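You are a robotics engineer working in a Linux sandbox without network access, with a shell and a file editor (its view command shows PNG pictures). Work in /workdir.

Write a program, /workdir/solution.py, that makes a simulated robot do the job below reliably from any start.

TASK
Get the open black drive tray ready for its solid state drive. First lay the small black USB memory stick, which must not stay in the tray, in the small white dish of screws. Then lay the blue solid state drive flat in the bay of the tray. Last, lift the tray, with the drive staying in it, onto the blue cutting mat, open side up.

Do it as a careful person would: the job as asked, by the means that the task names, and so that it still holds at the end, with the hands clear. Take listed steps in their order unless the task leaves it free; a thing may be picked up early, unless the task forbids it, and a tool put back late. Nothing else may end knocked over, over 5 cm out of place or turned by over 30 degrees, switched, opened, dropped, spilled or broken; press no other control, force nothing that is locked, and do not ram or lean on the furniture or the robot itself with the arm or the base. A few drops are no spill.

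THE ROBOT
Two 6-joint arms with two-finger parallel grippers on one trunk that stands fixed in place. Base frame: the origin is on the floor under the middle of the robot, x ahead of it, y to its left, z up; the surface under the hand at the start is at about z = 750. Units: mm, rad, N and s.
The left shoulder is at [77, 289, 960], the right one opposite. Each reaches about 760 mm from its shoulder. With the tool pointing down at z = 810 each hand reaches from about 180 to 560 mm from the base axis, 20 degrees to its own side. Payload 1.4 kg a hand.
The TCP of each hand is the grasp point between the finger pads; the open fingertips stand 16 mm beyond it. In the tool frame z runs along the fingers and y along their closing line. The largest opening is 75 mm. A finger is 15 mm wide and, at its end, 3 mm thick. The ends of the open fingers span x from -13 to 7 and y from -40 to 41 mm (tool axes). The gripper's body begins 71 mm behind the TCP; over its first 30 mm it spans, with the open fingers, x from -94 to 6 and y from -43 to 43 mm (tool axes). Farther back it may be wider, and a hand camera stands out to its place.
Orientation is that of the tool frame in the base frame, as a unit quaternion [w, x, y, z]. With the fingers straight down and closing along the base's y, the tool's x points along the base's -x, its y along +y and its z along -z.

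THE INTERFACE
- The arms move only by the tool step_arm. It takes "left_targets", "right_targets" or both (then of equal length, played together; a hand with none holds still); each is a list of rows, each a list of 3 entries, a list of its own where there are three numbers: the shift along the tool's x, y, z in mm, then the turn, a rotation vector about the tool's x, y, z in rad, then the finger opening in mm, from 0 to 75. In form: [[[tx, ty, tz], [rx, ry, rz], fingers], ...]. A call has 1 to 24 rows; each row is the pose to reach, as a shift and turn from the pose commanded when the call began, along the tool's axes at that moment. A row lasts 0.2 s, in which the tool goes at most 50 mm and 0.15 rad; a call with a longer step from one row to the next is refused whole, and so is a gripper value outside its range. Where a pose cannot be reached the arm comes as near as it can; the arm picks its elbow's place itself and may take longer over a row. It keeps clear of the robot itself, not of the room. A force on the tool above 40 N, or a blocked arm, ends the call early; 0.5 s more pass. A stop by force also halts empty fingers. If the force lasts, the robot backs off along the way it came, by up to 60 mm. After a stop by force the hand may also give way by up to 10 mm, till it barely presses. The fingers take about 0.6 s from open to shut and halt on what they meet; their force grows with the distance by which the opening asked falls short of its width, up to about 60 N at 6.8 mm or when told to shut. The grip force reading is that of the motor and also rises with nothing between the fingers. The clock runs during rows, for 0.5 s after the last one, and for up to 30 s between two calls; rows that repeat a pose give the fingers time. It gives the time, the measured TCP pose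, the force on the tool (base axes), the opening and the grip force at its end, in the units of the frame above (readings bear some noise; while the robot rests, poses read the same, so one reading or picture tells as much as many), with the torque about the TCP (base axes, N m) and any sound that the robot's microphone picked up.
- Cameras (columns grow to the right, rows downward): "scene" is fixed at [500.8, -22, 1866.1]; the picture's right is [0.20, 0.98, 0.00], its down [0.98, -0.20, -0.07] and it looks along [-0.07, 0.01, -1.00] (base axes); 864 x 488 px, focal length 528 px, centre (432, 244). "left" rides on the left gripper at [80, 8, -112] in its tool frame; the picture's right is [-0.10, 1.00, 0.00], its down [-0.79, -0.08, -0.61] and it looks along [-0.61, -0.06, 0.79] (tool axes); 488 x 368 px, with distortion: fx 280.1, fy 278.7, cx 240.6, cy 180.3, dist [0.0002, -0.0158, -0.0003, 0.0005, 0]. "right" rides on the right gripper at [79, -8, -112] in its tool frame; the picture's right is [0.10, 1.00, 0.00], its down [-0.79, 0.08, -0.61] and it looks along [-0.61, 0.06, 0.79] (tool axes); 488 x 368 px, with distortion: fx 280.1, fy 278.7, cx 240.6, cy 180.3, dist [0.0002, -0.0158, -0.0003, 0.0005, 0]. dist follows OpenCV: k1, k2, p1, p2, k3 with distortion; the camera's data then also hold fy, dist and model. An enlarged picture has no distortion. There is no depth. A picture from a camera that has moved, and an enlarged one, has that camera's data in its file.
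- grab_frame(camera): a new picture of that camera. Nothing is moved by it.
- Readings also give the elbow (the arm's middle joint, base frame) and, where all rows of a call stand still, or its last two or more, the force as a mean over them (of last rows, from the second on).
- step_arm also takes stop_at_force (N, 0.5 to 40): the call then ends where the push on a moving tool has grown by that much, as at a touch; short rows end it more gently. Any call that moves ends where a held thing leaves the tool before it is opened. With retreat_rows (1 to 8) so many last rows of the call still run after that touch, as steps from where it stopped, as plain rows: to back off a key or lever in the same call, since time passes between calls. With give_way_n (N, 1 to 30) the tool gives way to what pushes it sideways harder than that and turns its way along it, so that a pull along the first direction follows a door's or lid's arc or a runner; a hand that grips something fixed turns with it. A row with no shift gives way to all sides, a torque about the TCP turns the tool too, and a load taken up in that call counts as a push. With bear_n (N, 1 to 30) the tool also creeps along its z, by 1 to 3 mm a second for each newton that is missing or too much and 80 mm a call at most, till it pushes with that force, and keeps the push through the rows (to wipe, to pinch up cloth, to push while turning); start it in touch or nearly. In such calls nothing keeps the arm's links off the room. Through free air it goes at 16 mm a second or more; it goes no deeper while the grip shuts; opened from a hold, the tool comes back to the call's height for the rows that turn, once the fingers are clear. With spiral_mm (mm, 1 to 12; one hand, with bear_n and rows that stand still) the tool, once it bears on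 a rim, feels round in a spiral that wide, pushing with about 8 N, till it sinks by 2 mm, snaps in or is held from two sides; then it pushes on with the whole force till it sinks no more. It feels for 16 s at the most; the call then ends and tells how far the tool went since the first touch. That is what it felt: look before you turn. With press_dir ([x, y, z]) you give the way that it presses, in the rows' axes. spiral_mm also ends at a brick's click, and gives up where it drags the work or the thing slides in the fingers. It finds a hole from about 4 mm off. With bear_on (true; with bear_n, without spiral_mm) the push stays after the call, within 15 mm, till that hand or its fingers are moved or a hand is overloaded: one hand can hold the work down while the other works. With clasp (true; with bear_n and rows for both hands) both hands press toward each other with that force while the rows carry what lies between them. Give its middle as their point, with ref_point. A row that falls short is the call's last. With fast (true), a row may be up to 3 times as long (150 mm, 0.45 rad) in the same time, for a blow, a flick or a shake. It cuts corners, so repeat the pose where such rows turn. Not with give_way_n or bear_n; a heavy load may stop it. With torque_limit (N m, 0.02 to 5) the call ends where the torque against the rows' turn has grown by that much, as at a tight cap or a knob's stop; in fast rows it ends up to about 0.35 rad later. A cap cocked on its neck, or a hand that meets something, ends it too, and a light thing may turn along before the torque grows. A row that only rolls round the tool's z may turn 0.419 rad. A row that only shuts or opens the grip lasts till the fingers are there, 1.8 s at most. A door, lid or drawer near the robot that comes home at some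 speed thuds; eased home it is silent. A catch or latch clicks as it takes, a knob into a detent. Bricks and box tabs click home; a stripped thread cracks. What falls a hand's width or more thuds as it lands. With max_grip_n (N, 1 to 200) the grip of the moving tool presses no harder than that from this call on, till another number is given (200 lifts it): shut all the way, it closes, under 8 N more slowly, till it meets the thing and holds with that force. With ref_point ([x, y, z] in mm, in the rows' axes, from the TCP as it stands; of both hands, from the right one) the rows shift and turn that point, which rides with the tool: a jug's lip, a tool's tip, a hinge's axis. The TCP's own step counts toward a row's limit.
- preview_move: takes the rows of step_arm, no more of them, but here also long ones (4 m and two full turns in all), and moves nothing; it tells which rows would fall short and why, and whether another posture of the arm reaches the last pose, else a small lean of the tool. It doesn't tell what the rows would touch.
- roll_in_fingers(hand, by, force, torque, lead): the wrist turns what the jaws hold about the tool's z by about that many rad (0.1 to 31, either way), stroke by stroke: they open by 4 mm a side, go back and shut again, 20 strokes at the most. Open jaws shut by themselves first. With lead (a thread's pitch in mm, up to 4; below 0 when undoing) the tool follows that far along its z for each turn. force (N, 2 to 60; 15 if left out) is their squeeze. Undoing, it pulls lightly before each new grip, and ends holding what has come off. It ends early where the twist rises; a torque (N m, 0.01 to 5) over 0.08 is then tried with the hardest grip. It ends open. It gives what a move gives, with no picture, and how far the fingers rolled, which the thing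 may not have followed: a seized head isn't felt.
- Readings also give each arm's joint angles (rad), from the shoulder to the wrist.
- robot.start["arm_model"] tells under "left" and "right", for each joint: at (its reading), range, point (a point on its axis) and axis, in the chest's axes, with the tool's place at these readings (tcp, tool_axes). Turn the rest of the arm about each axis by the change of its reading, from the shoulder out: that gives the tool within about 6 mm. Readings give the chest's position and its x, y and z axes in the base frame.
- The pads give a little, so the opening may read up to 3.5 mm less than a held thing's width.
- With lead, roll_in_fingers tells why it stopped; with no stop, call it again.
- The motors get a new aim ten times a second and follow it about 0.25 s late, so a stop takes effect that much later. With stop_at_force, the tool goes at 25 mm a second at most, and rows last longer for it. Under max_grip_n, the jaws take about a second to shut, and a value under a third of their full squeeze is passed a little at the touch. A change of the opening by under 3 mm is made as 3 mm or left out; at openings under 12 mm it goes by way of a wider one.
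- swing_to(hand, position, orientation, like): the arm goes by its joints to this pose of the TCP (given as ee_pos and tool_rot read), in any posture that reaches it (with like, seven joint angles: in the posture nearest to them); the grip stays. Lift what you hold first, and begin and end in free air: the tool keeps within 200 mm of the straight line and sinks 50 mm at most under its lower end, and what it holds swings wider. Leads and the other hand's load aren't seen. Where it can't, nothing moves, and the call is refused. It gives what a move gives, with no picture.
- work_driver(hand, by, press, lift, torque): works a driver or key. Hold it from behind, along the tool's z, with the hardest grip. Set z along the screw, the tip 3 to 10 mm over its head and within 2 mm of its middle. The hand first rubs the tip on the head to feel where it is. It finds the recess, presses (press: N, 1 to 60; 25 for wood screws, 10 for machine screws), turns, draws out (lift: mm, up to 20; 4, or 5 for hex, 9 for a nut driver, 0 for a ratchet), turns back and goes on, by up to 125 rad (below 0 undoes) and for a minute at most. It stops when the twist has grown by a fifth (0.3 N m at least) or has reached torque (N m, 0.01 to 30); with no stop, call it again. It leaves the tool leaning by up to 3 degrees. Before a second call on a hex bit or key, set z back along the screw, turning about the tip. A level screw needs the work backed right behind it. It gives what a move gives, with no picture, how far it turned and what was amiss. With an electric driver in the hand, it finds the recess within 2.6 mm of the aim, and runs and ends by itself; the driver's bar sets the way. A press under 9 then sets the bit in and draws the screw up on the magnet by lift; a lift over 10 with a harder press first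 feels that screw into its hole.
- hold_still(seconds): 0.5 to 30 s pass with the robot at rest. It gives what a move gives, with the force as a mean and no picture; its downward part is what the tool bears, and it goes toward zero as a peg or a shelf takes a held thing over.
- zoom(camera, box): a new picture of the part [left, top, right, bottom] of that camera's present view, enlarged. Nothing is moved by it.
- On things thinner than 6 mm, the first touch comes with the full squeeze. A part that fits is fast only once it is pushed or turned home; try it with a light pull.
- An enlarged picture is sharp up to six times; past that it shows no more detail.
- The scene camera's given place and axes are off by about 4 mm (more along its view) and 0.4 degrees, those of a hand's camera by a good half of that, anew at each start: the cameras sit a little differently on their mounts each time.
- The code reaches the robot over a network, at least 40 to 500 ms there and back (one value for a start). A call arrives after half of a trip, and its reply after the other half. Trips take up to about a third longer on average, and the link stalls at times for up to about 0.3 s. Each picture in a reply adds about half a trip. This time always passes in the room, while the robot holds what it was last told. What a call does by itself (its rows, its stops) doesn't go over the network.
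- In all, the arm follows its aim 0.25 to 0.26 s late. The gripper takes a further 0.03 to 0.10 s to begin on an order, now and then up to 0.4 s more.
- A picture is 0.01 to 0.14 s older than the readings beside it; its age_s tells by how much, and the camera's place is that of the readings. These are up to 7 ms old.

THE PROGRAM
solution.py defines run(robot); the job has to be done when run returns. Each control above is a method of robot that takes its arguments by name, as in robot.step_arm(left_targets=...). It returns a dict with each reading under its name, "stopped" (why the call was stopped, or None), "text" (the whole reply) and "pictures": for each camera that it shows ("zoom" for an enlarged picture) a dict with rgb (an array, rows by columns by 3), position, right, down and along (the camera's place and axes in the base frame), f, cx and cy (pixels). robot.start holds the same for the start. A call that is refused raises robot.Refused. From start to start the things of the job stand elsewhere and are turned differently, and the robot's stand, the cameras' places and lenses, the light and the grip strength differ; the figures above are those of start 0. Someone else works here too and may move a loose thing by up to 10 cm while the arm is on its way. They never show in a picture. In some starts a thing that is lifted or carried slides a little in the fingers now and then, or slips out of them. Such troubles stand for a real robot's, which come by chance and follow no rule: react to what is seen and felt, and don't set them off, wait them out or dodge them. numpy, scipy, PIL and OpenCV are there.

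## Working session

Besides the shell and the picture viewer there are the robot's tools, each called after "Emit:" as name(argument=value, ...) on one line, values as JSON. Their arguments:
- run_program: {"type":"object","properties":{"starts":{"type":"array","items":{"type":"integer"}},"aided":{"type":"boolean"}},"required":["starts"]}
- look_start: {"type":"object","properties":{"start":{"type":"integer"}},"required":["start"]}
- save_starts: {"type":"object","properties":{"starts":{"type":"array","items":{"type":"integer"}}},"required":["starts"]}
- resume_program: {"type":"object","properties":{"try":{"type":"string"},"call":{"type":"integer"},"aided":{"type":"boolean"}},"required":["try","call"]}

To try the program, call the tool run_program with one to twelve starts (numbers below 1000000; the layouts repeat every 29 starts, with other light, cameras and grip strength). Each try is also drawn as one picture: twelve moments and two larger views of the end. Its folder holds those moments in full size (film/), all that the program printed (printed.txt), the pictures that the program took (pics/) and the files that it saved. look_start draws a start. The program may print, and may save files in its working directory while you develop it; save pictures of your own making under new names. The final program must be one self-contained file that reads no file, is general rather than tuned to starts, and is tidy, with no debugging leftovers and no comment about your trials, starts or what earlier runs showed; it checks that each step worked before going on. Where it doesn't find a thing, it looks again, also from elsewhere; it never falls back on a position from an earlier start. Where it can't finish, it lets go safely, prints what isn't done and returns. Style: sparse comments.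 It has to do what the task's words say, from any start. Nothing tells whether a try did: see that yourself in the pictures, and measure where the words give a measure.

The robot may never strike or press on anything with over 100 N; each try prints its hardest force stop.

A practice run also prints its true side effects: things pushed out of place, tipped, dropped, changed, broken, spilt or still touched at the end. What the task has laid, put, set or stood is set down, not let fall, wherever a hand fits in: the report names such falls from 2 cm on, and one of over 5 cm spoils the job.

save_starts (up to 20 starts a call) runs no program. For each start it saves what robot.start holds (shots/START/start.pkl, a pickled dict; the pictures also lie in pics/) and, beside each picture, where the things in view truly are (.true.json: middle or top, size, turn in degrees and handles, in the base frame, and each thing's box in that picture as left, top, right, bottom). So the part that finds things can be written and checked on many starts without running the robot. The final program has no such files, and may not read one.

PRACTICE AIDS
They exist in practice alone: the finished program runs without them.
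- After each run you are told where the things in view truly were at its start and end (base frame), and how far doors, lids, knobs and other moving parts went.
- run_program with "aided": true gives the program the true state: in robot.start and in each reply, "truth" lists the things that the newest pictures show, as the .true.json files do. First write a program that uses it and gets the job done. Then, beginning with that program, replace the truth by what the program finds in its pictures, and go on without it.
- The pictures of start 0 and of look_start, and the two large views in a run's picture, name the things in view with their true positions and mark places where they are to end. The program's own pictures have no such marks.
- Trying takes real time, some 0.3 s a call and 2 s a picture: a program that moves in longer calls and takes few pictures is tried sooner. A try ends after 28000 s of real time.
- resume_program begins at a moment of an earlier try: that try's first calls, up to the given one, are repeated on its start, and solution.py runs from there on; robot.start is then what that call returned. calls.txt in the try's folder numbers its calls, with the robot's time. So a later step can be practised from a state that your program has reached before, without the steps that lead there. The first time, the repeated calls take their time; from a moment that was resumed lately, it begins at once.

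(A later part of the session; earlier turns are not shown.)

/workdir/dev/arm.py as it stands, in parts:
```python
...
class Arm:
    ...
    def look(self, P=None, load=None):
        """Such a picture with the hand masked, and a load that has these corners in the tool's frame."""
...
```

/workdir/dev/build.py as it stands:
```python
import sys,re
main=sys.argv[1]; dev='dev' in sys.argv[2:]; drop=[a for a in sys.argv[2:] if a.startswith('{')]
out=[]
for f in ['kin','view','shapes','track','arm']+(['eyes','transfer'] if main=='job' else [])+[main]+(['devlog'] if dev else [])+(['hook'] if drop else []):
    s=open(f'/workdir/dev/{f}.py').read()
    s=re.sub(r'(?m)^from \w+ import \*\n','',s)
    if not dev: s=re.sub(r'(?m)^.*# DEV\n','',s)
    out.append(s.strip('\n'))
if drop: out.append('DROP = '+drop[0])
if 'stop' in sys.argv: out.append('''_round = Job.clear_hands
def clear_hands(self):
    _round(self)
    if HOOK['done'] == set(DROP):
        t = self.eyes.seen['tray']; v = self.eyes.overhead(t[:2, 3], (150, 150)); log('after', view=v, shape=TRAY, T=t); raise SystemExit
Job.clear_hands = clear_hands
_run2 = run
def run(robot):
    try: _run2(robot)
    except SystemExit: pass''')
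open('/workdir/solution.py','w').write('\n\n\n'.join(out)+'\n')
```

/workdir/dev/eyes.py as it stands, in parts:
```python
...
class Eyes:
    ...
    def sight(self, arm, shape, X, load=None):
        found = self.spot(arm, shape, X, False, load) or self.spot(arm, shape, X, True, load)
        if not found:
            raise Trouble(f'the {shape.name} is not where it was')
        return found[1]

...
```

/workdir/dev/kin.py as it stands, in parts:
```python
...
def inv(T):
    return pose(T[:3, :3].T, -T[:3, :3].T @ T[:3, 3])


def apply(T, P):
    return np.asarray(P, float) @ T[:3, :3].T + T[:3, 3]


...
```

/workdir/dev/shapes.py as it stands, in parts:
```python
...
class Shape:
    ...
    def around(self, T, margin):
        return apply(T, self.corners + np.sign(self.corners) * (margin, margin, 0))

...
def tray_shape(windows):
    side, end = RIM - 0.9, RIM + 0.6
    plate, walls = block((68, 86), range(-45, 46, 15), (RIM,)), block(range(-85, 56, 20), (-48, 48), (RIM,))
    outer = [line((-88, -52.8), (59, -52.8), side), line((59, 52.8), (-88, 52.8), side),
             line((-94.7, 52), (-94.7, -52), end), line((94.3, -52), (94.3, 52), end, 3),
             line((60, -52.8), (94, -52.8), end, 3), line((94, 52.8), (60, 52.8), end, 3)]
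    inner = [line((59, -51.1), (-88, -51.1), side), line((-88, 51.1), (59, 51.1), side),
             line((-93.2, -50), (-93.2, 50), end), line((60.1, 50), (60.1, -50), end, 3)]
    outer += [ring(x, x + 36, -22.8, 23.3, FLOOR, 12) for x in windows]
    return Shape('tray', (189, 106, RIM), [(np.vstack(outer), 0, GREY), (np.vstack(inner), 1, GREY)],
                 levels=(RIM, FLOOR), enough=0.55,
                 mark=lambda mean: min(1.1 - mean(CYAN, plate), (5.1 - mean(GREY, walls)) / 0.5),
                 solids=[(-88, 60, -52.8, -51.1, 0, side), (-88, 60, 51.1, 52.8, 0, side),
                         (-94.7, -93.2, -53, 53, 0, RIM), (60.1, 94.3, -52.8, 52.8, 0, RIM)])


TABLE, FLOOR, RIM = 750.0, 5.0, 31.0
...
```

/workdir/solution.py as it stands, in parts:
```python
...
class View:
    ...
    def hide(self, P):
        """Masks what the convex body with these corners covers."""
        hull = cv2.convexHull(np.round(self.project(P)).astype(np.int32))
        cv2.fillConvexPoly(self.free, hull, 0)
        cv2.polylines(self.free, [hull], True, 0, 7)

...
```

```bash
cd /workdir/dev; cat eyes.py job.py devlog.py
```

```text
from arm import *

# Expected errors along and about a thing's own axes.
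FROM_ABOVE = (10, 10, 8, 0.005, 0.005, 0.1)
FROM_HAND = (10, 10, 10, 0.07, 0.07, 0.1)
UPRIGHT = (10, 10, 6, 0.02, 0.02, 0.1)
SEEN_BEFORE = (3, 3, 3, 0.015, 0.015, 0.02)
ON_PLANE = (4, 4, 0.7, 0.01, 0.01, 0.1)
IN_HAND = (5, 1.5, 4, 0.04, 0.12, 0.03)
LEANING = {'drive': (10, 10, 10, 0.2, 0.2, 0.1), 'stick': (10, 10, 8, 0.03, 0.2, 0.1)}


def flat(T, z=TABLE):
    return pose(rz(yaw_of(T)), (*T[:2, 3], z))


def footprint(T, shape, F):
    """A shape's corners (x, y) in frame F."""
    return apply(inv(F) @ T, shape.corners)[:, :2]


def touches(T, shape, rim, margin):
    """Whether a shape, seen from above, comes within this margin of a rim's points."""
    return (np.abs(apply(inv(flat(T)), rim)[:, :2]) < shape.half + margin).all(1).any()


def leaning(view, shape, F, reach, vessel):
    """The best fit of a thing that lies on a vessel's rim or leans on it, near a pose F on the ground."""
    top = vessel.corners[-1, 2]
    axes = [rz(a)[:, 1] for a in np.arange(0, 2 * PI, PI if shape is STICK else PI / 4)]
    planes = [pose(None, (0, 0, z)) for z in (0, top)]
    planes += [pose(rotv(top / run * axis), (0, 0, 0.6 * top)) for run, axis in product((90, 45), axes)]
    return best(locate(view, shape, F @ plane, reach, LEANING[shape.name], 0.25, 1) for plane in planes)


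class Eyes:
    """Finds things in the pictures and remembers where each was last seen."""

    def __init__(self, robot, arms):
        self.robot, self.arms = robot, arms
        self.scene = View(robot.start['pictures']['scene'])
        self.seen, self.vessels = {}, {}

    def park(self, but=None):
        for arm in self.arms:
            if arm is not but:
                arm.park()

    def rim(self, vessel):
        return apply(self.seen[vessel.name], vessel.rim)

    def overhead(self, centre, half):
        P = block((-1, 1), (-1, 1), (0,)) * (*half, 0) + (*centre, TABLE)
        return View(self.robot.zoom(camera='scene', box=self.scene.box(P, 80))['pictures']['zoom'])

    def areas(self, shape):
        """Parts of the table to search, as (centre, reach), the likeliest first."""
        table = [((390, y), (200, 180)) for y in (0, 330, -330)] + [((660, 0), (120, 260))]
        if shape.name not in self.seen:
            return table
        last = self.seen[shape.name][:2, 3]
        near = [(last, (35, 35)), (last, (130, 130))]
        if shape is STICK:  # too many other things look like it
            return near
        return near + sorted(table, key=lambda area: np.linalg.norm(area[0] - last))

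    def from_above(self, shape):
        """The best match on the table: its score, picture and pose."""
        found = []
        for centre, reach in self.areas(shape):
            view = self.overhead(centre, np.add(reach, shape.radius))
            score, T = locate(view, shape, pose(None, (*centre, TABLE)), reach, FROM_ABOVE)
            log('area', shape.name, np.round(centre), round(score, 2), view=view, shape=shape, T=T)  # DEV
            if max(reach) > 40 and score > 0.75 * shape.enough:
                view = self.overhead(T[:2, 3], (shape.radius + 35,) * 2)
                score, T = locate(view, shape, T, (12, 12), FROM_ABOVE, count=4)
                log('close', shape.name, round(score, 2), view=view, shape=shape, T=T)  # DEV
            found.append((score, view, T))
            if score > shape.enough + 0.14:
                break
        return best(found)

    def from_hands(self, shape):
        found = None
        for (centre, reach), offset in product(self.areas(shape), ((-60, 40), (0, -40))):
            arm = self.arms[int(centre[1] + offset[1] < 0)]
            T = arm.leaned(pose(down(0), (*np.add(centre, offset), TABLE + 160)))
            if not found and arm.ease(T) > 0.5:
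                self.park(but=arm)
                arm.move(T)
                view = arm.look()
                score, T = locate(view, shape, pose(None, (*centre, TABLE)), reach, FROM_HAND)
                log('sweep', shape.name, round(score, 2), view=view, shape=shape, T=T)  # DEV
                found = score > 0.85 * shape.enough and self.spot(arm, shape, T)
        self.park()
        if not found:
            raise Trouble(f'the {shape.name} was not found')
        return found

    def find_vessels(self):
        """Looks for the dish and the tray with the hands parked."""
        for shape in (DISH, TRAY):
            score, *found = self.from_above(shape)
            self.vessels[shape] = found if score > shape.enough else self.from_hands(shape)
            self.seen[shape.name] = flat(self.vessels[shape][1])

    def beside(self, shape, vessel):
        """The best match (score, pose) of a loose thing in, on or against a vessel."""
        view, S = self.vessels[vessel]
        score, T = locate(view, shape, raised(S, FLOOR), vessel.half + 0.7 * shape.radius, ON_PLANE, count=8)
        log('beside', shape.name, vessel.name, round(score, 2), (inv(S) @ T)[:3, 3].round(1), view=view, shape=shape, T=T)  # DEV
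        bed = inv(S) @ T
        bed = flat(bed, FLOOR if (np.abs(bed[:2, 3]) < vessel.half).all() else 0)
        if score > 0.25 and touches(bed, shape, vessel.rim, 10):
            view = self.overhead(T[:2, 3], (shape.radius + 25,) * 2)
            score = fit(view, shape, S @ bed, ON_PLANE)[0]
            other, T = leaning(view, shape, S @ flat(bed, 0), (20, 20), vessel)
            log('leaning', shape.name, round(score, 2), round(other, 2), (inv(S) @ T)[:3, 3].round(1), 'tilt', np.degrees(T[:2, 2]).round(), view=view, shape=shape, T=T)  # DEV
            score, bed = best([(score, bed), (other - 0.05, inv(S) @ T)])
        return score, flat(S) @ bed

    def find_loose(self, shape, vessels):
        """Looks for the stick or the drive, at these vessels first."""
        score, X = best(self.beside(shape, vessel) for vessel in vessels)
        if score < shape.enough + 0.14:
            other, _, T = self.from_above(shape)
            score, X = best([(score + 0.03, X), (other, flat(T))])
        self.seen[shape.name] = X if score > shape.enough else flat(self.from_hands(shape)[1])
        return self.seen[shape.name]

    def mat(self):
        """The mat's frame and half sizes."""
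        for _ in range(3):
            mat = find_mat(View(self.robot.grab_frame(camera='scene')['pictures']['scene']))
            if mat:
                return mat
        raise Trouble('the mat was not found')

    def spot(self, arm, shape, X, wide=False, load=None):
        """Looks for a thing round X with a hand's camera; returns the picture and the thing's pose, or None."""
        view = arm.look(None if wide else shape.around(X, 28), load)
        slack = UPRIGHT if shape is STICK else FROM_HAND
        reach, yaws = ((130, 130), PI) if wide else ((36, 36), 0.2)
        score, T = best([locate(view, shape, X, reach, slack, yaws, 4), fit(view, shape, X, slack)])
        log('sight', shape.name, round(score, 2), 'shift', (T - X)[:3, 3].round(1), 'tilt', np.degrees(T[:2, 2]).round(1), view=view, shape=shape, T=T)  # DEV
        if score < shape.enough or T[2, 2] < 0.975:
            return None
        if shape is not STICK:
            T = arm.level(T)
            view.T = arm.tool @ arm.mount
        self.seen[shape.name] = T
        return view, T

    def sight(self, arm, shape, X, load=None):
        found = self.spot(arm, shape, X, False, load) or self.spot(arm, shape, X, True, load)
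        if not found:
            raise Trouble(f'the {shape.name} is not where it was')
        return found[1]

    def sight_at(self, arm, shape, X, vessel, bed):
        """Like sight, for a thing with the pose bed in a vessel's frame."""
        S = self.sight(arm, vessel, X @ inv(bed), apply(inv(arm.tool) @ X, shape.corners))
        view = arm.look(shape.around(S @ bed, 28))
        score, X = locate(view, shape, S @ bed, (12, 12), ON_PLANE, 0.3, 4)
        log('inside', shape.name, round(score, 2), (inv(S @ bed) @ X)[:3, 3].round(1), view=view, shape=shape, T=X)  # DEV
        if touches(bed, shape, vessel.rim, 10):
            other, T = best([fit(view, shape, X, LEANING[shape.name]),
                             leaning(view, shape, S @ flat(bed, 0), (32, 32), vessel)])
            log('leaning', shape.name, round(score, 2), round(other, 2), (inv(S) @ T)[:3, 3].round(1), 'tilt', np.degrees(T[:2, 2]).round(), view=view, shape=shape, T=T)  # DEV
            score, X = best([(score, X), (other - 0.02, T)])
        if score < shape.enough:
            raise Trouble(f'the {shape.name} is not where it was')
        self.seen[shape.name] = X
        return X
from transfer import *


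class Job:
    def __init__(self, robot):
        self.eyes = Eyes(robot, [Arm(robot, 'left'), Arm(robot, 'right')])
        self.seen, self.transfer = self.eyes.seen, None

    def stick_is_in_dish(self):
        self.seen.setdefault('stick', self.seen['tray'])
        stick = self.eyes.find_loose(STICK, (DISH, TRAY))
        return (np.abs(footprint(stick, STICK, self.seen['dish'])) < DISH.half + 1).all()

    def drive_is_in_bay(self):
        drive = self.eyes.find_loose(DRIVE, (TRAY,))
        inside = (np.abs(footprint(drive, DRIVE, self.seen['tray'] @ BAY)) < (79, 53.5)).all()
        return inside and drive[2, 2] > 0.992 and drive[2, 3] < TABLE + 18

    def tray_is_on_mat(self):
        F, half = self.eyes.mat()
        return (np.abs(footprint(self.seen['tray'], TRAY, F)) < half - 3).all()

    def move_stick(self):
        return StickTransfer(self.eyes, self.seen['stick'], self.seen['dish'])

    def move_drive(self):
        return DriveTransfer(self.eyes, self.seen['drive'], self.seen['tray'])

    def move_tray(self):
        return TrayTransfer(self.eyes, self.seen['tray'])

    def clear_hands(self):
        if self.transfer:
            self.transfer.undo()
        self.eyes.park()

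    def work(self):
        """Checks the steps in their order and does the first that is not done, in rounds; returns what is left."""
        steps = [(self.stick_is_in_dish, self.move_stick, 'the USB stick is not in the dish'),
                 (self.drive_is_in_bay, self.move_drive, 'the drive is not in the bay'),
                 (self.tray_is_on_mat, self.move_tray, 'the tray is not on the mat')]
        left = steps
        for rounds in range(14, -1, -1):
            try:
                self.clear_hands()
                self.eyes.find_vessels()
                left = list(dropwhile(lambda step: step[0](), steps))
                if not left or rounds == 0:
                    break
                self.transfer = left[0][1]()
                self.transfer.run()
            except Trouble as trouble:
                print(trouble)
        return [step[2] for step in left]


def run(robot):
    for text in Job(robot).work():
        print('Not done:', text)
import pickle, time, traceback
np.set_printoptions(precision=2, suppress=True, linewidth=200)
LOG = []
class Spy:
    def __init__(self, robot):
        self.r = robot; self.start = robot.start; self.Refused = robot.Refused; self.n = 0; self.t = 0
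    def __getattr__(self, name):
        def call(**kw):
            r = getattr(self.r, name)(**kw); self.n += 1; self.t = r.get('time', self.t)
            LOG.append(('call', self.n, name, kw, {k: v for k, v in r.items() if k != 'pictures'}))
            extra = [k for k in r if not k.startswith(('left_', 'right_', 'chest')) and k not in ('stopped', 'text', 'time', 'pictures', 'truth') and 'joints allow' not in k and 'stops so far' not in k and name == 'step_arm']
            if extra or r['stopped']: log('REPLY', r['stopped'], {k: r[k] for k in extra})
            return r
        return call
SPY = []
def log(*a, view=None, shape=None, T=None):
    text = ' '.join(str(x) for x in a).replace('np.float64', '')
    where = ''
    if T is not None: where = ' @%s %.1f' % (T[:3, 3].round(1), np.degrees(yaw_of(T)))
    OUT.write('%d %.0fs %s%s\n' % (SPY[0].n, SPY[0].t, text, where)); OUT.flush()
    if view is not None:
        LOG.append(('view', SPY[0].n, text, dict(rgb=view.rgb, T=view.T.copy(), f=view.f, c=view.c, dist=view.dist, free=view.free.copy()), shape.name, T))
_run = run
def run(robot):
    global OUT
    OUT = open('dev.txt', 'w')
    SPY.append(Spy(robot))
    import builtins
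    globals()['print'] = lambda *a: (builtins.print(*a), log('PRINT', *a))
    try:
        _run(SPY[0])
    finally:
        log('cpu', round(time.process_time()))
        pickle.dump(LOG, open('log.pkl', 'wb'))
```

```bash
cd /workdir/dev; cat transfer.py; cat sumup.py show.py
```

```text
from eyes import *

PITCHES = (0, 8, -8, 15, -15, 22, -22, 30)


def grasp(point, yaw, pitch):
    """The tool's pose with the fingertips' lowest point at this point."""
    R = down(yaw, pitch)
    return pose(R, np.array(point) - [*(12 * R[:2, 2]), (FINGER * (1, 0, 1) @ R[2]).min()])


def grasps(points, pitches=PITCHES, yaws=(0, PI)):
    """Grasps with their costs, in a thing's frame, at points given as (cost, (x, y, z))."""
    return [(cost + 0.5 * abs(pitch), grasp(point, yaw, pitch))
            for (cost, point), yaw, pitch in product(points, yaws, np.radians(pitches))]


def fouls(T, opening, rims, ground):
    """Whether the open hand at T would meet the ground or one of the points rims."""
    x, y, z = apply(inv(T), rims).T
    up = 16 - z
    tips = FINGER + (0, opening / 2, 0)
    return (((up > 0) & (x < 9) & (x > -7 - 0.75 * up) & (np.abs(y) < opening / 2 + 5 + up / 4)).any()
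            or apply(T, np.vstack([tips, tips * (1, -1, 1)]))[:, 2].min() < ground + 0.4
            or apply(T, Arm.BODY)[:, 2].min() < ground + RIM + 2)


class Transfer:
    """One hand takes the thing at X and lays it down in the receiver at F.

    G is the chosen grasp (the tool in the thing's frame), H the thing in the tool's frame, place the thing in F.
    Each kind names: its grasps and places with their costs; the vessels that it may lie in or against; the openings
    for taking and for letting go; the grip's force; the gaps that mean a hold; the heights at which the hand looks
    on its way down; the play across the thing; how high it is carried; how far the aim may lead when it is set down.
    """

    def __init__(self, eyes, X, F):
        self.eyes, self.F = eyes, F
        self.arm = self.G = self.H = self.place = self.origin = self.skew = None
        self.note(X)

    def run(self):
        self.approach()
        self.take()
        self.carry()
        self.lay()

    def note(self, X):
        """Notes where the thing lies, and its pose (bed) in a vessel that it lies in or against."""
        self.X, self.vessel, self.bed = X, None, None
        for vessel in self.vessels:
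            bed = inv(self.eyes.seen[vessel.name]) @ X
            if (np.abs(bed[:2, 3]) < vessel.half).all() or touches(bed, self.thing, vessel.rim, 15):
                self.vessel, self.bed = vessel, bed

    def sight(self):
        if self.vessel:
            self.note(self.eyes.sight_at(self.arm, self.thing, self.X, self.vessel, self.bed))
        else:
            self.note(self.eyes.sight(self.arm, self.thing, self.X))

    def goal(self, place):
        return self.F @ place

    def above(self, height):
        return self.X @ raised(self.G, height)

    def free(self, X, G, opening):
        """Whether the hand has room at the thing, if that lay at X."""
        rims = self.eyes.rim(self.vessel) if self.vessel else np.zeros((0, 3))
        return not fouls(X @ G, opening, rims, apply(X, self.thing.corners)[:, 2].min())

    def fits(self, place, G):
        return not fouls(place @ G, self.release, self.receiver.rim, place[2, 3])

    def ease(self, arm, A, B):
        """How easily an arm takes the thing with the tool at A and lays it down with the tool at B."""
        ease = 1.0
        for T in (B, A, raised(B, 25), raised(A, 25)):
            ease = min(ease, arm.ease(T, self.opening))
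            if ease < 0:
                return ease
        way = arm.between(raised(A, self.height), raised(B, self.height), np.linspace(0, 1, 6))
        return min(ease, *(arm.ease(T, self.opening) for T in way))

    def plan(self, X):
        """The best (arm, grasp, place) for the thing at X, or None."""
        goals = [(cost, place, self.goal(place)) for cost, place in self.places]
        options = []
        for (cost, G), arm in product([g for g in self.grasps if self.free(X, g[1], self.opening)], self.eyes.arms):
            A = X @ G
            if arm.ease(A, self.opening) > 0.3:
                cost += np.arccos(min(-A[2, 2], 1)) + 0.1 * abs(wrap(yaw_of(A) - arm.bearing(A)))
                cost += np.linalg.norm(A[:2, 3] - arm.chain.base) / 1000
                options += [(cost + more + 0.15 * abs(wrap(yaw_of(Y) - yaw_of(X))), arm, G, place, Y)
                            for more, place, Y in goals]
        least, plan = np.inf, None
        for cost, arm, G, place, Y in sorted(options, key=lambda option: option[0]):
            if cost > least:
                break
            ease = self.ease(arm, X @ G, Y @ G) if self.fits(place, G) else 0
            if ease > 0.3 and cost + 2 * (1 - ease) < least:
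                least, plan = cost + 2 * (1 - ease), (arm, G, place)
        if plan: log('plan', self.thing.name, plan[0].side, round(least, 2), 'pitch', round(np.degrees(np.arcsin(-plan[1][2, 0]))), 'on', apply(plan[1], (0, 0, 16)).round(1), 'at', (X @ plan[1])[:3, 3].round(), round(np.degrees(yaw_of(X @ plan[1]))), 'to', self.goal(plan[2])[:3, 3].round(), round(np.degrees(yaw_of(self.goal(plan[2])))), 'ease', round(self.ease(plan[0], X @ plan[1], self.goal(plan[2]) @ plan[1]), 2))  # DEV
        return plan

    def use(self, arm):
        self.arm = arm
        self.eyes.park(but=arm if arm.calibrated else None)
        if not arm.calibrated:
            arm.calibrate(self.eyes.mat()[0])
        arm.opening = self.opening

    def survey(self):
        """Looks at the receiver while no load hides it."""
        self.arm.move(self.arm.leaned(raised(self.goal(self.place) @ self.G, 90)))
        self.F = self.eyes.sight(self.arm, self.receiver, self.F)
        self.skew = self.arm.skew

    def look_down(self, G):
        """Looks at the thing from well above a grasp; tells whether it lies about as expected."""
        was = self.X
        self.arm.move(self.arm.leaned(raised(was @ G, 100)))
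        self.sight()
        return np.linalg.norm((self.X - was)[:2, 3]) < 30 and self.X[:3, 2] @ was[:3, 2] > 0.98

    def approach(self):
        for _ in range(8):
            plan = self.plan(self.X)
            if not plan:
                self.nudge()
                continue
            arm, self.G, self.place = plan
            self.use(arm)
            self.survey()
            if (self.look_down(self.G) and self.free(self.X, self.G, self.opening)
                    and self.ease(arm, self.above(0), self.goal(self.place) @ self.G) > 0.2):
                return
        raise Trouble(f'there is no way to grasp the {self.thing.name}')

    def way_out(self):
        """A short shift after which the thing can be grasped; a leaning thing goes downhill."""
        X, normal = self.X, self.X[:3, 2]
        if normal[2] < 0.98:
            downhill = np.cross(normal, np.cross(normal, (0, 0, 1)))
            return 22 * downhill / np.linalg.norm(downhill)
        for way, turn in product((20, 45, 65), (0, 1, -1, 2, -2, 3, -3, 4, -4, 5, -5, 6)):
            shift = way * rz(turn * PI / 6)[:, 0]
            steps = [pose(None, shift * t) @ X for t in (0.35, 0.7, 1)]
            rims = np.vstack([self.eyes.rim(vessel) for vessel in (TRAY, DISH)])
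            if not any(touches(T, self.thing, rims, 2) for T in steps) and self.plan(steps[-1]):
                return shift
        raise Trouble(f'there is no way to grasp the {self.thing.name}')

    def nudge(self):
        """Slides the thing under the fingertips to where the hand has room round it."""
        shift, gap = self.way_out(), self.thing.half[1] / 1.5
        tops = grasps([(0, (0, 0, self.thing.corners[-1, 2]))], (0, 10, -10, 22, -22), np.arange(8) * PI / 4)
        options = [(self.ease(arm, self.X @ G, pose(None, 1.5 * shift) @ self.X @ G) - cost, arm, G)
                   for arm, (cost, G) in product(self.eyes.arms, tops) if self.free(self.X, G, gap)]
        if not options:
            raise Trouble(f'there is no room for the fingers at the {self.thing.name}')
        _, arm, self.G = best(options)
        log('nudge', shift.round(), arm.side, round(_, 2))  # DEV
        self.use(arm)
        arm.opening = gap
        if not self.look_down(self.G) or self.plan(self.X):
            return
        shift = self.way_out()
        arm.move(self.above(25))
        self.sight()
        arm.settle(self.above(12), 1.5)
        arm.lower(self.above(5), 1)
        arm.touch_down(5, 2.5, 12)
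        start = raised(arm.aim, -4)
        arm.send([pose(None, shift * t) @ start for t in np.linspace(0, 1 + 20 / np.linalg.norm(shift), 20)])
        log('drawn', arm.read[:3, 3].round(1), (arm.read - arm.aim)[:3, 3].round(1))  # DEV
        arm.move(arm.leaned(raised(arm.tool, 90)), 15, learn=0)
        self.note(pose(None, shift * (0.7, 0.7, 0)) @ self.X)
        self.sight()

    def hover(self):
        last = self.stops[-1]
        for tries, height in enumerate(self.stops + (last,) * 5):
            self.arm.settle(self.above(height), self.play if height == last else 4)
            self.sight()
            log('miss', height, (self.arm.miss(self.above(height)) @ self.X[:3, :3]).round(1), 'z', round(self.X[2, 3], 1))  # DEV
            if height == last and self.arm.near(self.above(last), self.play + 0.12 * tries):
                return
        raise Trouble(f'the hand did not come to rest over the {self.thing.name}')

    def take(self):
        arm = self.arm
        for _ in range(3):
            self.hover()
            if arm.lower(self.above(0), 3.5):
                break
            arm.move(self.above(self.stops[0]), 12)
        else:
            raise Trouble(f'the fingers did not get round the {self.thing.name}')
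        self.H, self.origin = inv(arm.tool) @ self.X, arm.tool
        self.H[1, 3] = inv(self.G)[1, 3]
        arm.grip(0, self.force)
        self.check_grip()

    def holds(self):
        return self.H is not None and self.gaps[0] < self.arm.gap < self.gaps[1]

    def check_grip(self):
        log('gap', self.arm.gap)  # DEV
        if not self.holds():
            raise Trouble(f'the {self.thing.name} is not in the fingers')

    def watch_load(self):
        """Measures how the load sits in the fingers now."""
        self.check_grip()
        view = self.arm.look(apply(self.arm.tool @ self.H, self.thing.corners * 1.25))
        tool = self.arm.tool
        score, T = fit(view, self.thing, tool @ self.H, IN_HAND)
        if score < self.thing.enough:
            slips = [pose(rotv((0, turn, 0)), (x, 0, 0)) for turn, x in product((0, 0.25, -0.25), (0, 9, -9))]
            score, T = best(fit(view, self.thing, tool @ slip @ self.H, IN_HAND) for slip in slips)
        E = inv(tool @ self.H) @ T; log('in hand', round(score, 2), E[:3, 3].round(1), np.degrees(logm(E[:3, :3])).round(1), view=view, shape=self.thing, T=T)  # DEV
        if score > self.thing.enough:
            self.H = inv(tool) @ T

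    def over(self, T):
        """The tool's pose that holds the load level over T at the carrying height."""
        return flat(T, self.goal(np.eye(4))[2, 3] + self.height) @ inv(self.H)

    def carry(self):
        arm = self.arm
        arm.move(raised(arm.tool, (self.over(self.X) @ self.H - self.X)[2, 3]), 12, learn=0.6)
        self.watch_load()
        if not arm.near(self.over(self.X), 3) or self.X[2, 2] < 0.995:
            arm.move(self.over(self.X), 12, learn=0.5)
        arm.skew = self.skew
        arm.move(self.over(self.goal(self.place)), 22, learn=0.4)
        self.watch_load()

    def aim(self, height):
        """Checks on the receiver past the load; returns the tool's pose with the load that high over its place."""
        arm, load = self.arm, apply(self.H, self.thing.corners * 1.06)
        view = arm.look(apply(self.F, self.receiver.corners * 1.25), load)
        score, F = fit(view, self.receiver, self.F, SEEN_BEFORE, least=0.1)
        log('again', self.receiver.name, round(score, 2), 'shift', (F - self.F)[:3, 3].round(1), view=view, shape=self.receiver, T=F)  # DEV
        self.F = F if score > self.receiver.enough else self.eyes.sight(arm, self.receiver, self.F, load)
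        return raised(self.goal(self.place), height) @ inv(self.H)

    def lay(self):
        arm = self.arm
        arm.settle(self.aim(self.height - self.place[2, 3]), 2)
        if not arm.lower(self.aim(16), 6):
            raise Trouble(f'the {self.thing.name} does not go down into the {self.receiver.name}')
        self.watch_load()
        T = self.aim(0)
        arm.settle(raised(T, 10), 1.5)
        arm.lower(raised(T, 4), 1)
        self.put_down(-arm.miss(T)[2], 12)

    def put_down(self, gap, depth):
        self.arm.touch_down(gap, self.press, depth)
        self.check_grip()
        self.let_go()

    def let_go(self):
        self.eyes.seen[self.thing.name] = flat(self.arm.tool @ self.H)
        self.H = None
        self.arm.grip(max(self.release, min(self.arm.gap + 6, 75)))
        self.arm.move(raised(self.arm.tool, self.height - 5), 12)

    def undo(self):
        """Puts a load back where it was taken; if that has failed once, down where the hand is."""
        if self.holds():
            arm, origin, self.origin = self.arm, self.origin, None
            if origin is not None and np.linalg.norm(arm.miss(origin)) > 8:
                back = raised(origin, (self.over(self.X) @ self.H - self.X)[2, 3])
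                arm.move(raised(arm.tool, arm.miss(back)[2]), 12)
                arm.move(back, 22)
                arm.lower(raised(origin, 8), 1)
            self.put_down(0, 60)
        elif self.H is not None:
            self.let_go()


class StickTransfer(Transfer):
    thing, receiver, vessels = STICK, DISH, (DISH, TRAY)
    grasps = grasps([(abs(x + 5) / 15 + cost, (x, 0, z))
                     for x, (cost, z) in product((-5, -18, 7), ((0, 2.5), (0.6, 4.5)))])
    places = [(3 * skew ** 2, pose(rz(yaw + skew), (0, 0, 8))) for yaw in (0, PI) for skew in np.arange(-3, 4) * 0.2]
    opening, release, force, gaps = 36.0, 28.0, 20, (13, 21)
    stops, play, height, press = (40, 12), 2.5, 43, 1.5


class DriveTransfer(Transfer):
    thing, receiver, vessels = DRIVE, TRAY, (TRAY,)
    grasps = grasps([(abs(x) / 30 + cost, (x, 0, z))
                     for x, (cost, z) in product((0, 20, -20, 32, -32), ((0, 1), (0.4, 2.5), (1, 4)))])
    places = [(0, BAY @ pose(rz(yaw))) for yaw in (0, PI)]
    opening, release, force, gaps = 75.0, 75.0, 35, (65, 72.5)
    stops, play, height, press = (25, 9), 0.7, 45, 2.5


class TrayTransfer(Transfer):
    thing, vessels = FULL_TRAY, ()
    grasps = grasps([(0, (0, -52, 15)), (0, (0, 52, 15))], PITCHES + (37,))
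    opening, release, force, gaps = 22.0, 18.0, 200, (0.6, 5)
    stops, play, height, press = (28,), 2.0, 30, 5

    def __init__(self, eyes, X):
        F, half = eyes.mat()
        super().__init__(eyes, X, F)
        self.first, self.places = X, []
        for yaw, margin in product(np.arange(24) * PI / 12, (45, 30, 20, 10, 0, -25)):
            room = half - margin - np.abs(rz(yaw)[:2, :2]) @ TRAY.half
            for spot in product((-1, -0.5, 0, 0.5, 1), repeat=2):
                place = pose(rz(yaw), (*(room * spot), 0))
                Y = F @ place
                if max(np.abs(spot)) == 1 and Y[0, 3] < F[0, 3]:
                    self.places.append(((45 - margin) / 25 + np.linalg.norm((Y - X)[:2, 3]) / 600, place))

    def goal(self, place):
        """The goal as seen from above, moved by as much as the hand sees the tray elsewhere."""
        turn = np.clip(wrap(yaw_of(self.X) - yaw_of(self.first)), -0.12, 0.12)
        return pose(None, np.clip((self.X - self.first)[:3, 3], -20, 20)) @ self.F @ place @ pose(rz(turn))

    def fits(self, place, G):
        return True

    def way_out(self):
        raise Trouble('the tray is out of reach')

    def survey(self):
        pass

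    def sight(self):
        super().sight()
        self.skew = self.arm.skew

    def lay(self):
        self.arm.lower(raised(self.goal(self.place), 10) @ inv(self.H), 1)
        self.put_down(4, 30)
import sys,glob,re,numpy as np
for r in sorted(glob.glob(f'/workdir/runs/{sys.argv[1]}*'),key=lambda r:(r.split('/')[-1][:3],int(r.split('start')[1]))):
    L=open(r+'/dev.txt').read().replace('  ',' ').splitlines()
    def low(pat):
        v=[float(m[1]) for l in L if (m:=re.search(pat+r' (\d\.\d+)',l))]
        return '%.2f'%min(v) if v else '-'
    print(r.split('/')[-1],L[-1],'| min sight dish',low('sight dish'),'tray',low('sight tray'),'drive',low('sight drive'),'again',low('again dish'),low('again tray'),'hand',low('in hand'),'cal',low(r'calibrate \w+'),'| lowers',sum('lower' in l for l in L),'hovers',sum(' miss ' in l for l in L),'plans',sum(' plan ' in l for l in L),'sweeps',sum('sweep' in l for l in L))
    for l in L:
        if 'PRINT' in l or 'drawn' in l: print('     ',l[:140])
import sys; sys.path.insert(0,'/workdir/dev')
from util import *
from arm import *
SH={s.name:s for s in (TRAY,DRIVE,DISH,STICK,fingers(75))}
def mk(d):
    v=View(dict(rgb=d['rgb'],right=d['T'][:3,0],down=d['T'][:3,1],along=d['T'][:3,2],position=d['T'][:3,3],f=d['f'][0],fy=d['f'][1],cx=d['c'][0]+.5,cy=d['c'][1]+.5,dist=d['dist'])); v.free=d['free']; return v
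def views(run):
    run=sorted(glob.glob(f'/workdir/runs/{run}*'))[-1]
    return [(e[1],e[2],mk(e[3]),SH[e[4]],e[5]) for e in pickle.load(open(run+'/log.pkl','rb')) if e[0]=='view']
if __name__=='__main__':
    import re
    ims=[]; a,b=(map(int,sys.argv[3].split('-')) if len(sys.argv)>3 else (0,9999))
    for run in sys.argv[1].split(','):
      for n,text,v,sh,T in views(run):
        if re.search(sys.argv[2],text) and a<=n<=b:
            im=draw(v,sh,T) if 'raw' not in sys.argv else (255*(v.rgb/255)**.8).astype(np.uint8)
            cs,_=cv2.findContours(v.free,cv2.RETR_LIST,cv2.CHAIN_APPROX_SIMPLE); cv2.drawContours(im,cs,-1,(0,160,0),1)
            im=cv2.resize(im,None,fx=400/im.shape[1],fy=400/im.shape[1],interpolation=cv2.INTER_AREA)
            cv2.putText(im,f'{run[-7:]} {n} {text[:26]}',(3,14),0,0.45,(255,255,0),1,cv2.LINE_AA); ims.append(im)
    print(len(ims)); sheet(ims[:20],4,'/workdir/dev/a.png',(400,305))
```

```bash
cd /workdir/dev; grep -h "area tray\|close tray" ../runs/01[0-4]*/dev.txt | awk '{for(i=1;i<=NF;i++) if($i ~ /^@/){print $3, $(i-1)}}' | sort | uniq -c | awk '{print $2,$3,"x"$1}' | tr '\n' ';'
python3 - <<'E'
import re
p='/workdir/dev/transfer.py'; s=open(p).read()
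s=s.replace("""        self.F = self.eyes.sight(self.arm, self.receiver, self.F)
        self.skew""","""        self.F = self.eyes.sight(self.arm, self.receiver, self.F, self.thing.around(inv(self.arm.tool) @ self.X, 0))
        self.skew""")
s=s.replace("self.thing.around(inv(self.arm.tool) @ self.X, 0)","apply(self.X, self.thing.corners)")
s=s.replace("""        arm, load = self.arm, apply(self.H, self.thing.corners * 1.06)
""","""        arm, load = self.arm, apply(self.arm.tool @ self.H, self.thing.corners * 1.06)
""")
open('/tmp/x.py','w').write(s)
E
grep -n "load" eyes.py arm.py transfer.py
```

```text
area 0.0 x1;area 0.42 x1;area 0.55 x2;area 0.69 x2;area 0.7 x1;area 0.71 x1;area 0.72 x5;area 0.73 x4;area 0.74 x4;area 0.75 x2;area 0.76 x5;area 0.77 x3;area 0.78 x3;area 0.79 x3;area 0.8 x8;area 0.81 x3;area 0.82 x5;area 0.83 x6;area 0.84 x6;area 0.85 x1;area 0.86 x8;area 0.87 x8;area 0.88 x8;area 0.89 x2;area 0.91 x6;area 0.92 x2;area 0.93 x4;area 0.94 x3;area 0.95 x4;close 0.28 x1;close 0.6 x1;close 0.67 x1;close 0.68 x2;close 0.69 x1;close 0.8 x1;close 0.81 x2;close 0.82 x1;close 0.83 x2;close 0.84 x2;close 0.86 x3;close 0.87 x3;close 0.88 x1;close 0.9 x2;close 0.91 x1;close 0.92 x2;close 0.93 x1;close 0.94 x3;close 0.95 x2;eyes.py:139:    def spot(self, arm, shape, X, wide=False, load=None):
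eyes.py:141:        view = arm.look(None if wide else shape.around(X, 28), load)
eyes.py:154:    def sight(self, arm, shape, X, load=None):
eyes.py:155:        found = self.spot(arm, shape, X, False, load) or self.spot(arm, shape, X, True, load)
arm.py:171:    def look(self, P=None, load=None):
arm.py:172:        """Such a picture with the hand masked, and a load that has these corners in the tool's frame."""
arm.py:179:        if load is not None:
arm.py:180:            view.hide(apply(self.tool, load))
transfer.py:115:        """Looks at the receiver while no load hides it."""
transfer.py:214:    def watch_load(self):
transfer.py:215:        """Measures how the load sits in the fingers now."""
transfer.py:228:        """The tool's pose that holds the load level over T at the carrying height."""
transfer.py:234:        self.watch_load()
transfer.py:239:        self.watch_load()
transfer.py:242:        """Checks on the receiver past the load; returns the tool's pose with the load that high over its place."""
transfer.py:243:        arm, load = self.arm, apply(self.H, self.thing.corners * 1.06)
transfer.py:244:        view = arm.look(apply(self.F, self.receiver.corners * 1.25), load)
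transfer.py:247:        self.F = F if score > self.receiver.enough else self.eyes.sight(arm, self.receiver, self.F, load)
transfer.py:255:        self.watch_load()
transfer.py:273:        """Puts a load back where it was taken; if that has failed once, down where the hand is."""
```

```bash
cd /workdir/dev; python3 - <<'E'
def sub(f,a,b):
    s=open(f).read(); assert s.count(a)==1,(f,a,s.count(a)); open(f,'w').write(s.replace(a,b))
sub('transfer.py',"""        self.F = self.eyes.sight(self.arm, self.receiver, self.F)
        self.skew""","""        self.F = self.eyes.sight(self.arm, self.receiver, self.F, self.thing.around(self.X, 0))
        self.skew""")
sub('transfer.py',"arm, load = self.arm, apply(self.H, self.thing.corners * 1.06)","arm, load = self.arm, apply(self.arm.tool @ self.H, self.thing.corners * 1.06)")
sub('arm.py','''    def look(self, P=None, load=None):
        """Such a picture with the hand masked, and a load that has these corners in the tool's frame."""''','''    def look(self, P=None, cover=None):
        """Such a picture with the hand masked, and a thing in the way that has the corners cover."""''')
sub('arm.py',"""        if load is not None:
            view.hide(apply(self.tool, load))""","""        if cover is not None:
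            view.hide(cover)""")
s=open('eyes.py').read()
s=s.replace("wide=False, load=None","wide=False, cover=None").replace("28), load)","28), cover)").replace("X, load=None","X, cover=None").replace("False, load)","False, cover)").replace("True, load)","True, cover)")
s=s.replace("apply(inv(arm.tool) @ X, shape.corners))","shape.around(X, 0))")
open('eyes.py','w').write(s)
sub('shapes.py',"levels=(RIM, FLOOR), enough=0.55","levels=(RIM, FLOOR), enough=0.52")
E
grep -n "load\|cover" eyes.py; python3 build.py job dev "{'stick':(-12,14)}"; python3 -c "import ast;ast.parse(open('/workdir/solution.py').read())"
```

```text
139:    def spot(self, arm, shape, X, wide=False, cover=None):
141:        view = arm.look(None if wide else shape.around(X, 28), cover)
154:    def sight(self, arm, shape, X, cover=None):
155:        found = self.spot(arm, shape, X, False, cover) or self.spot(arm, shape, X, True, cover)
```

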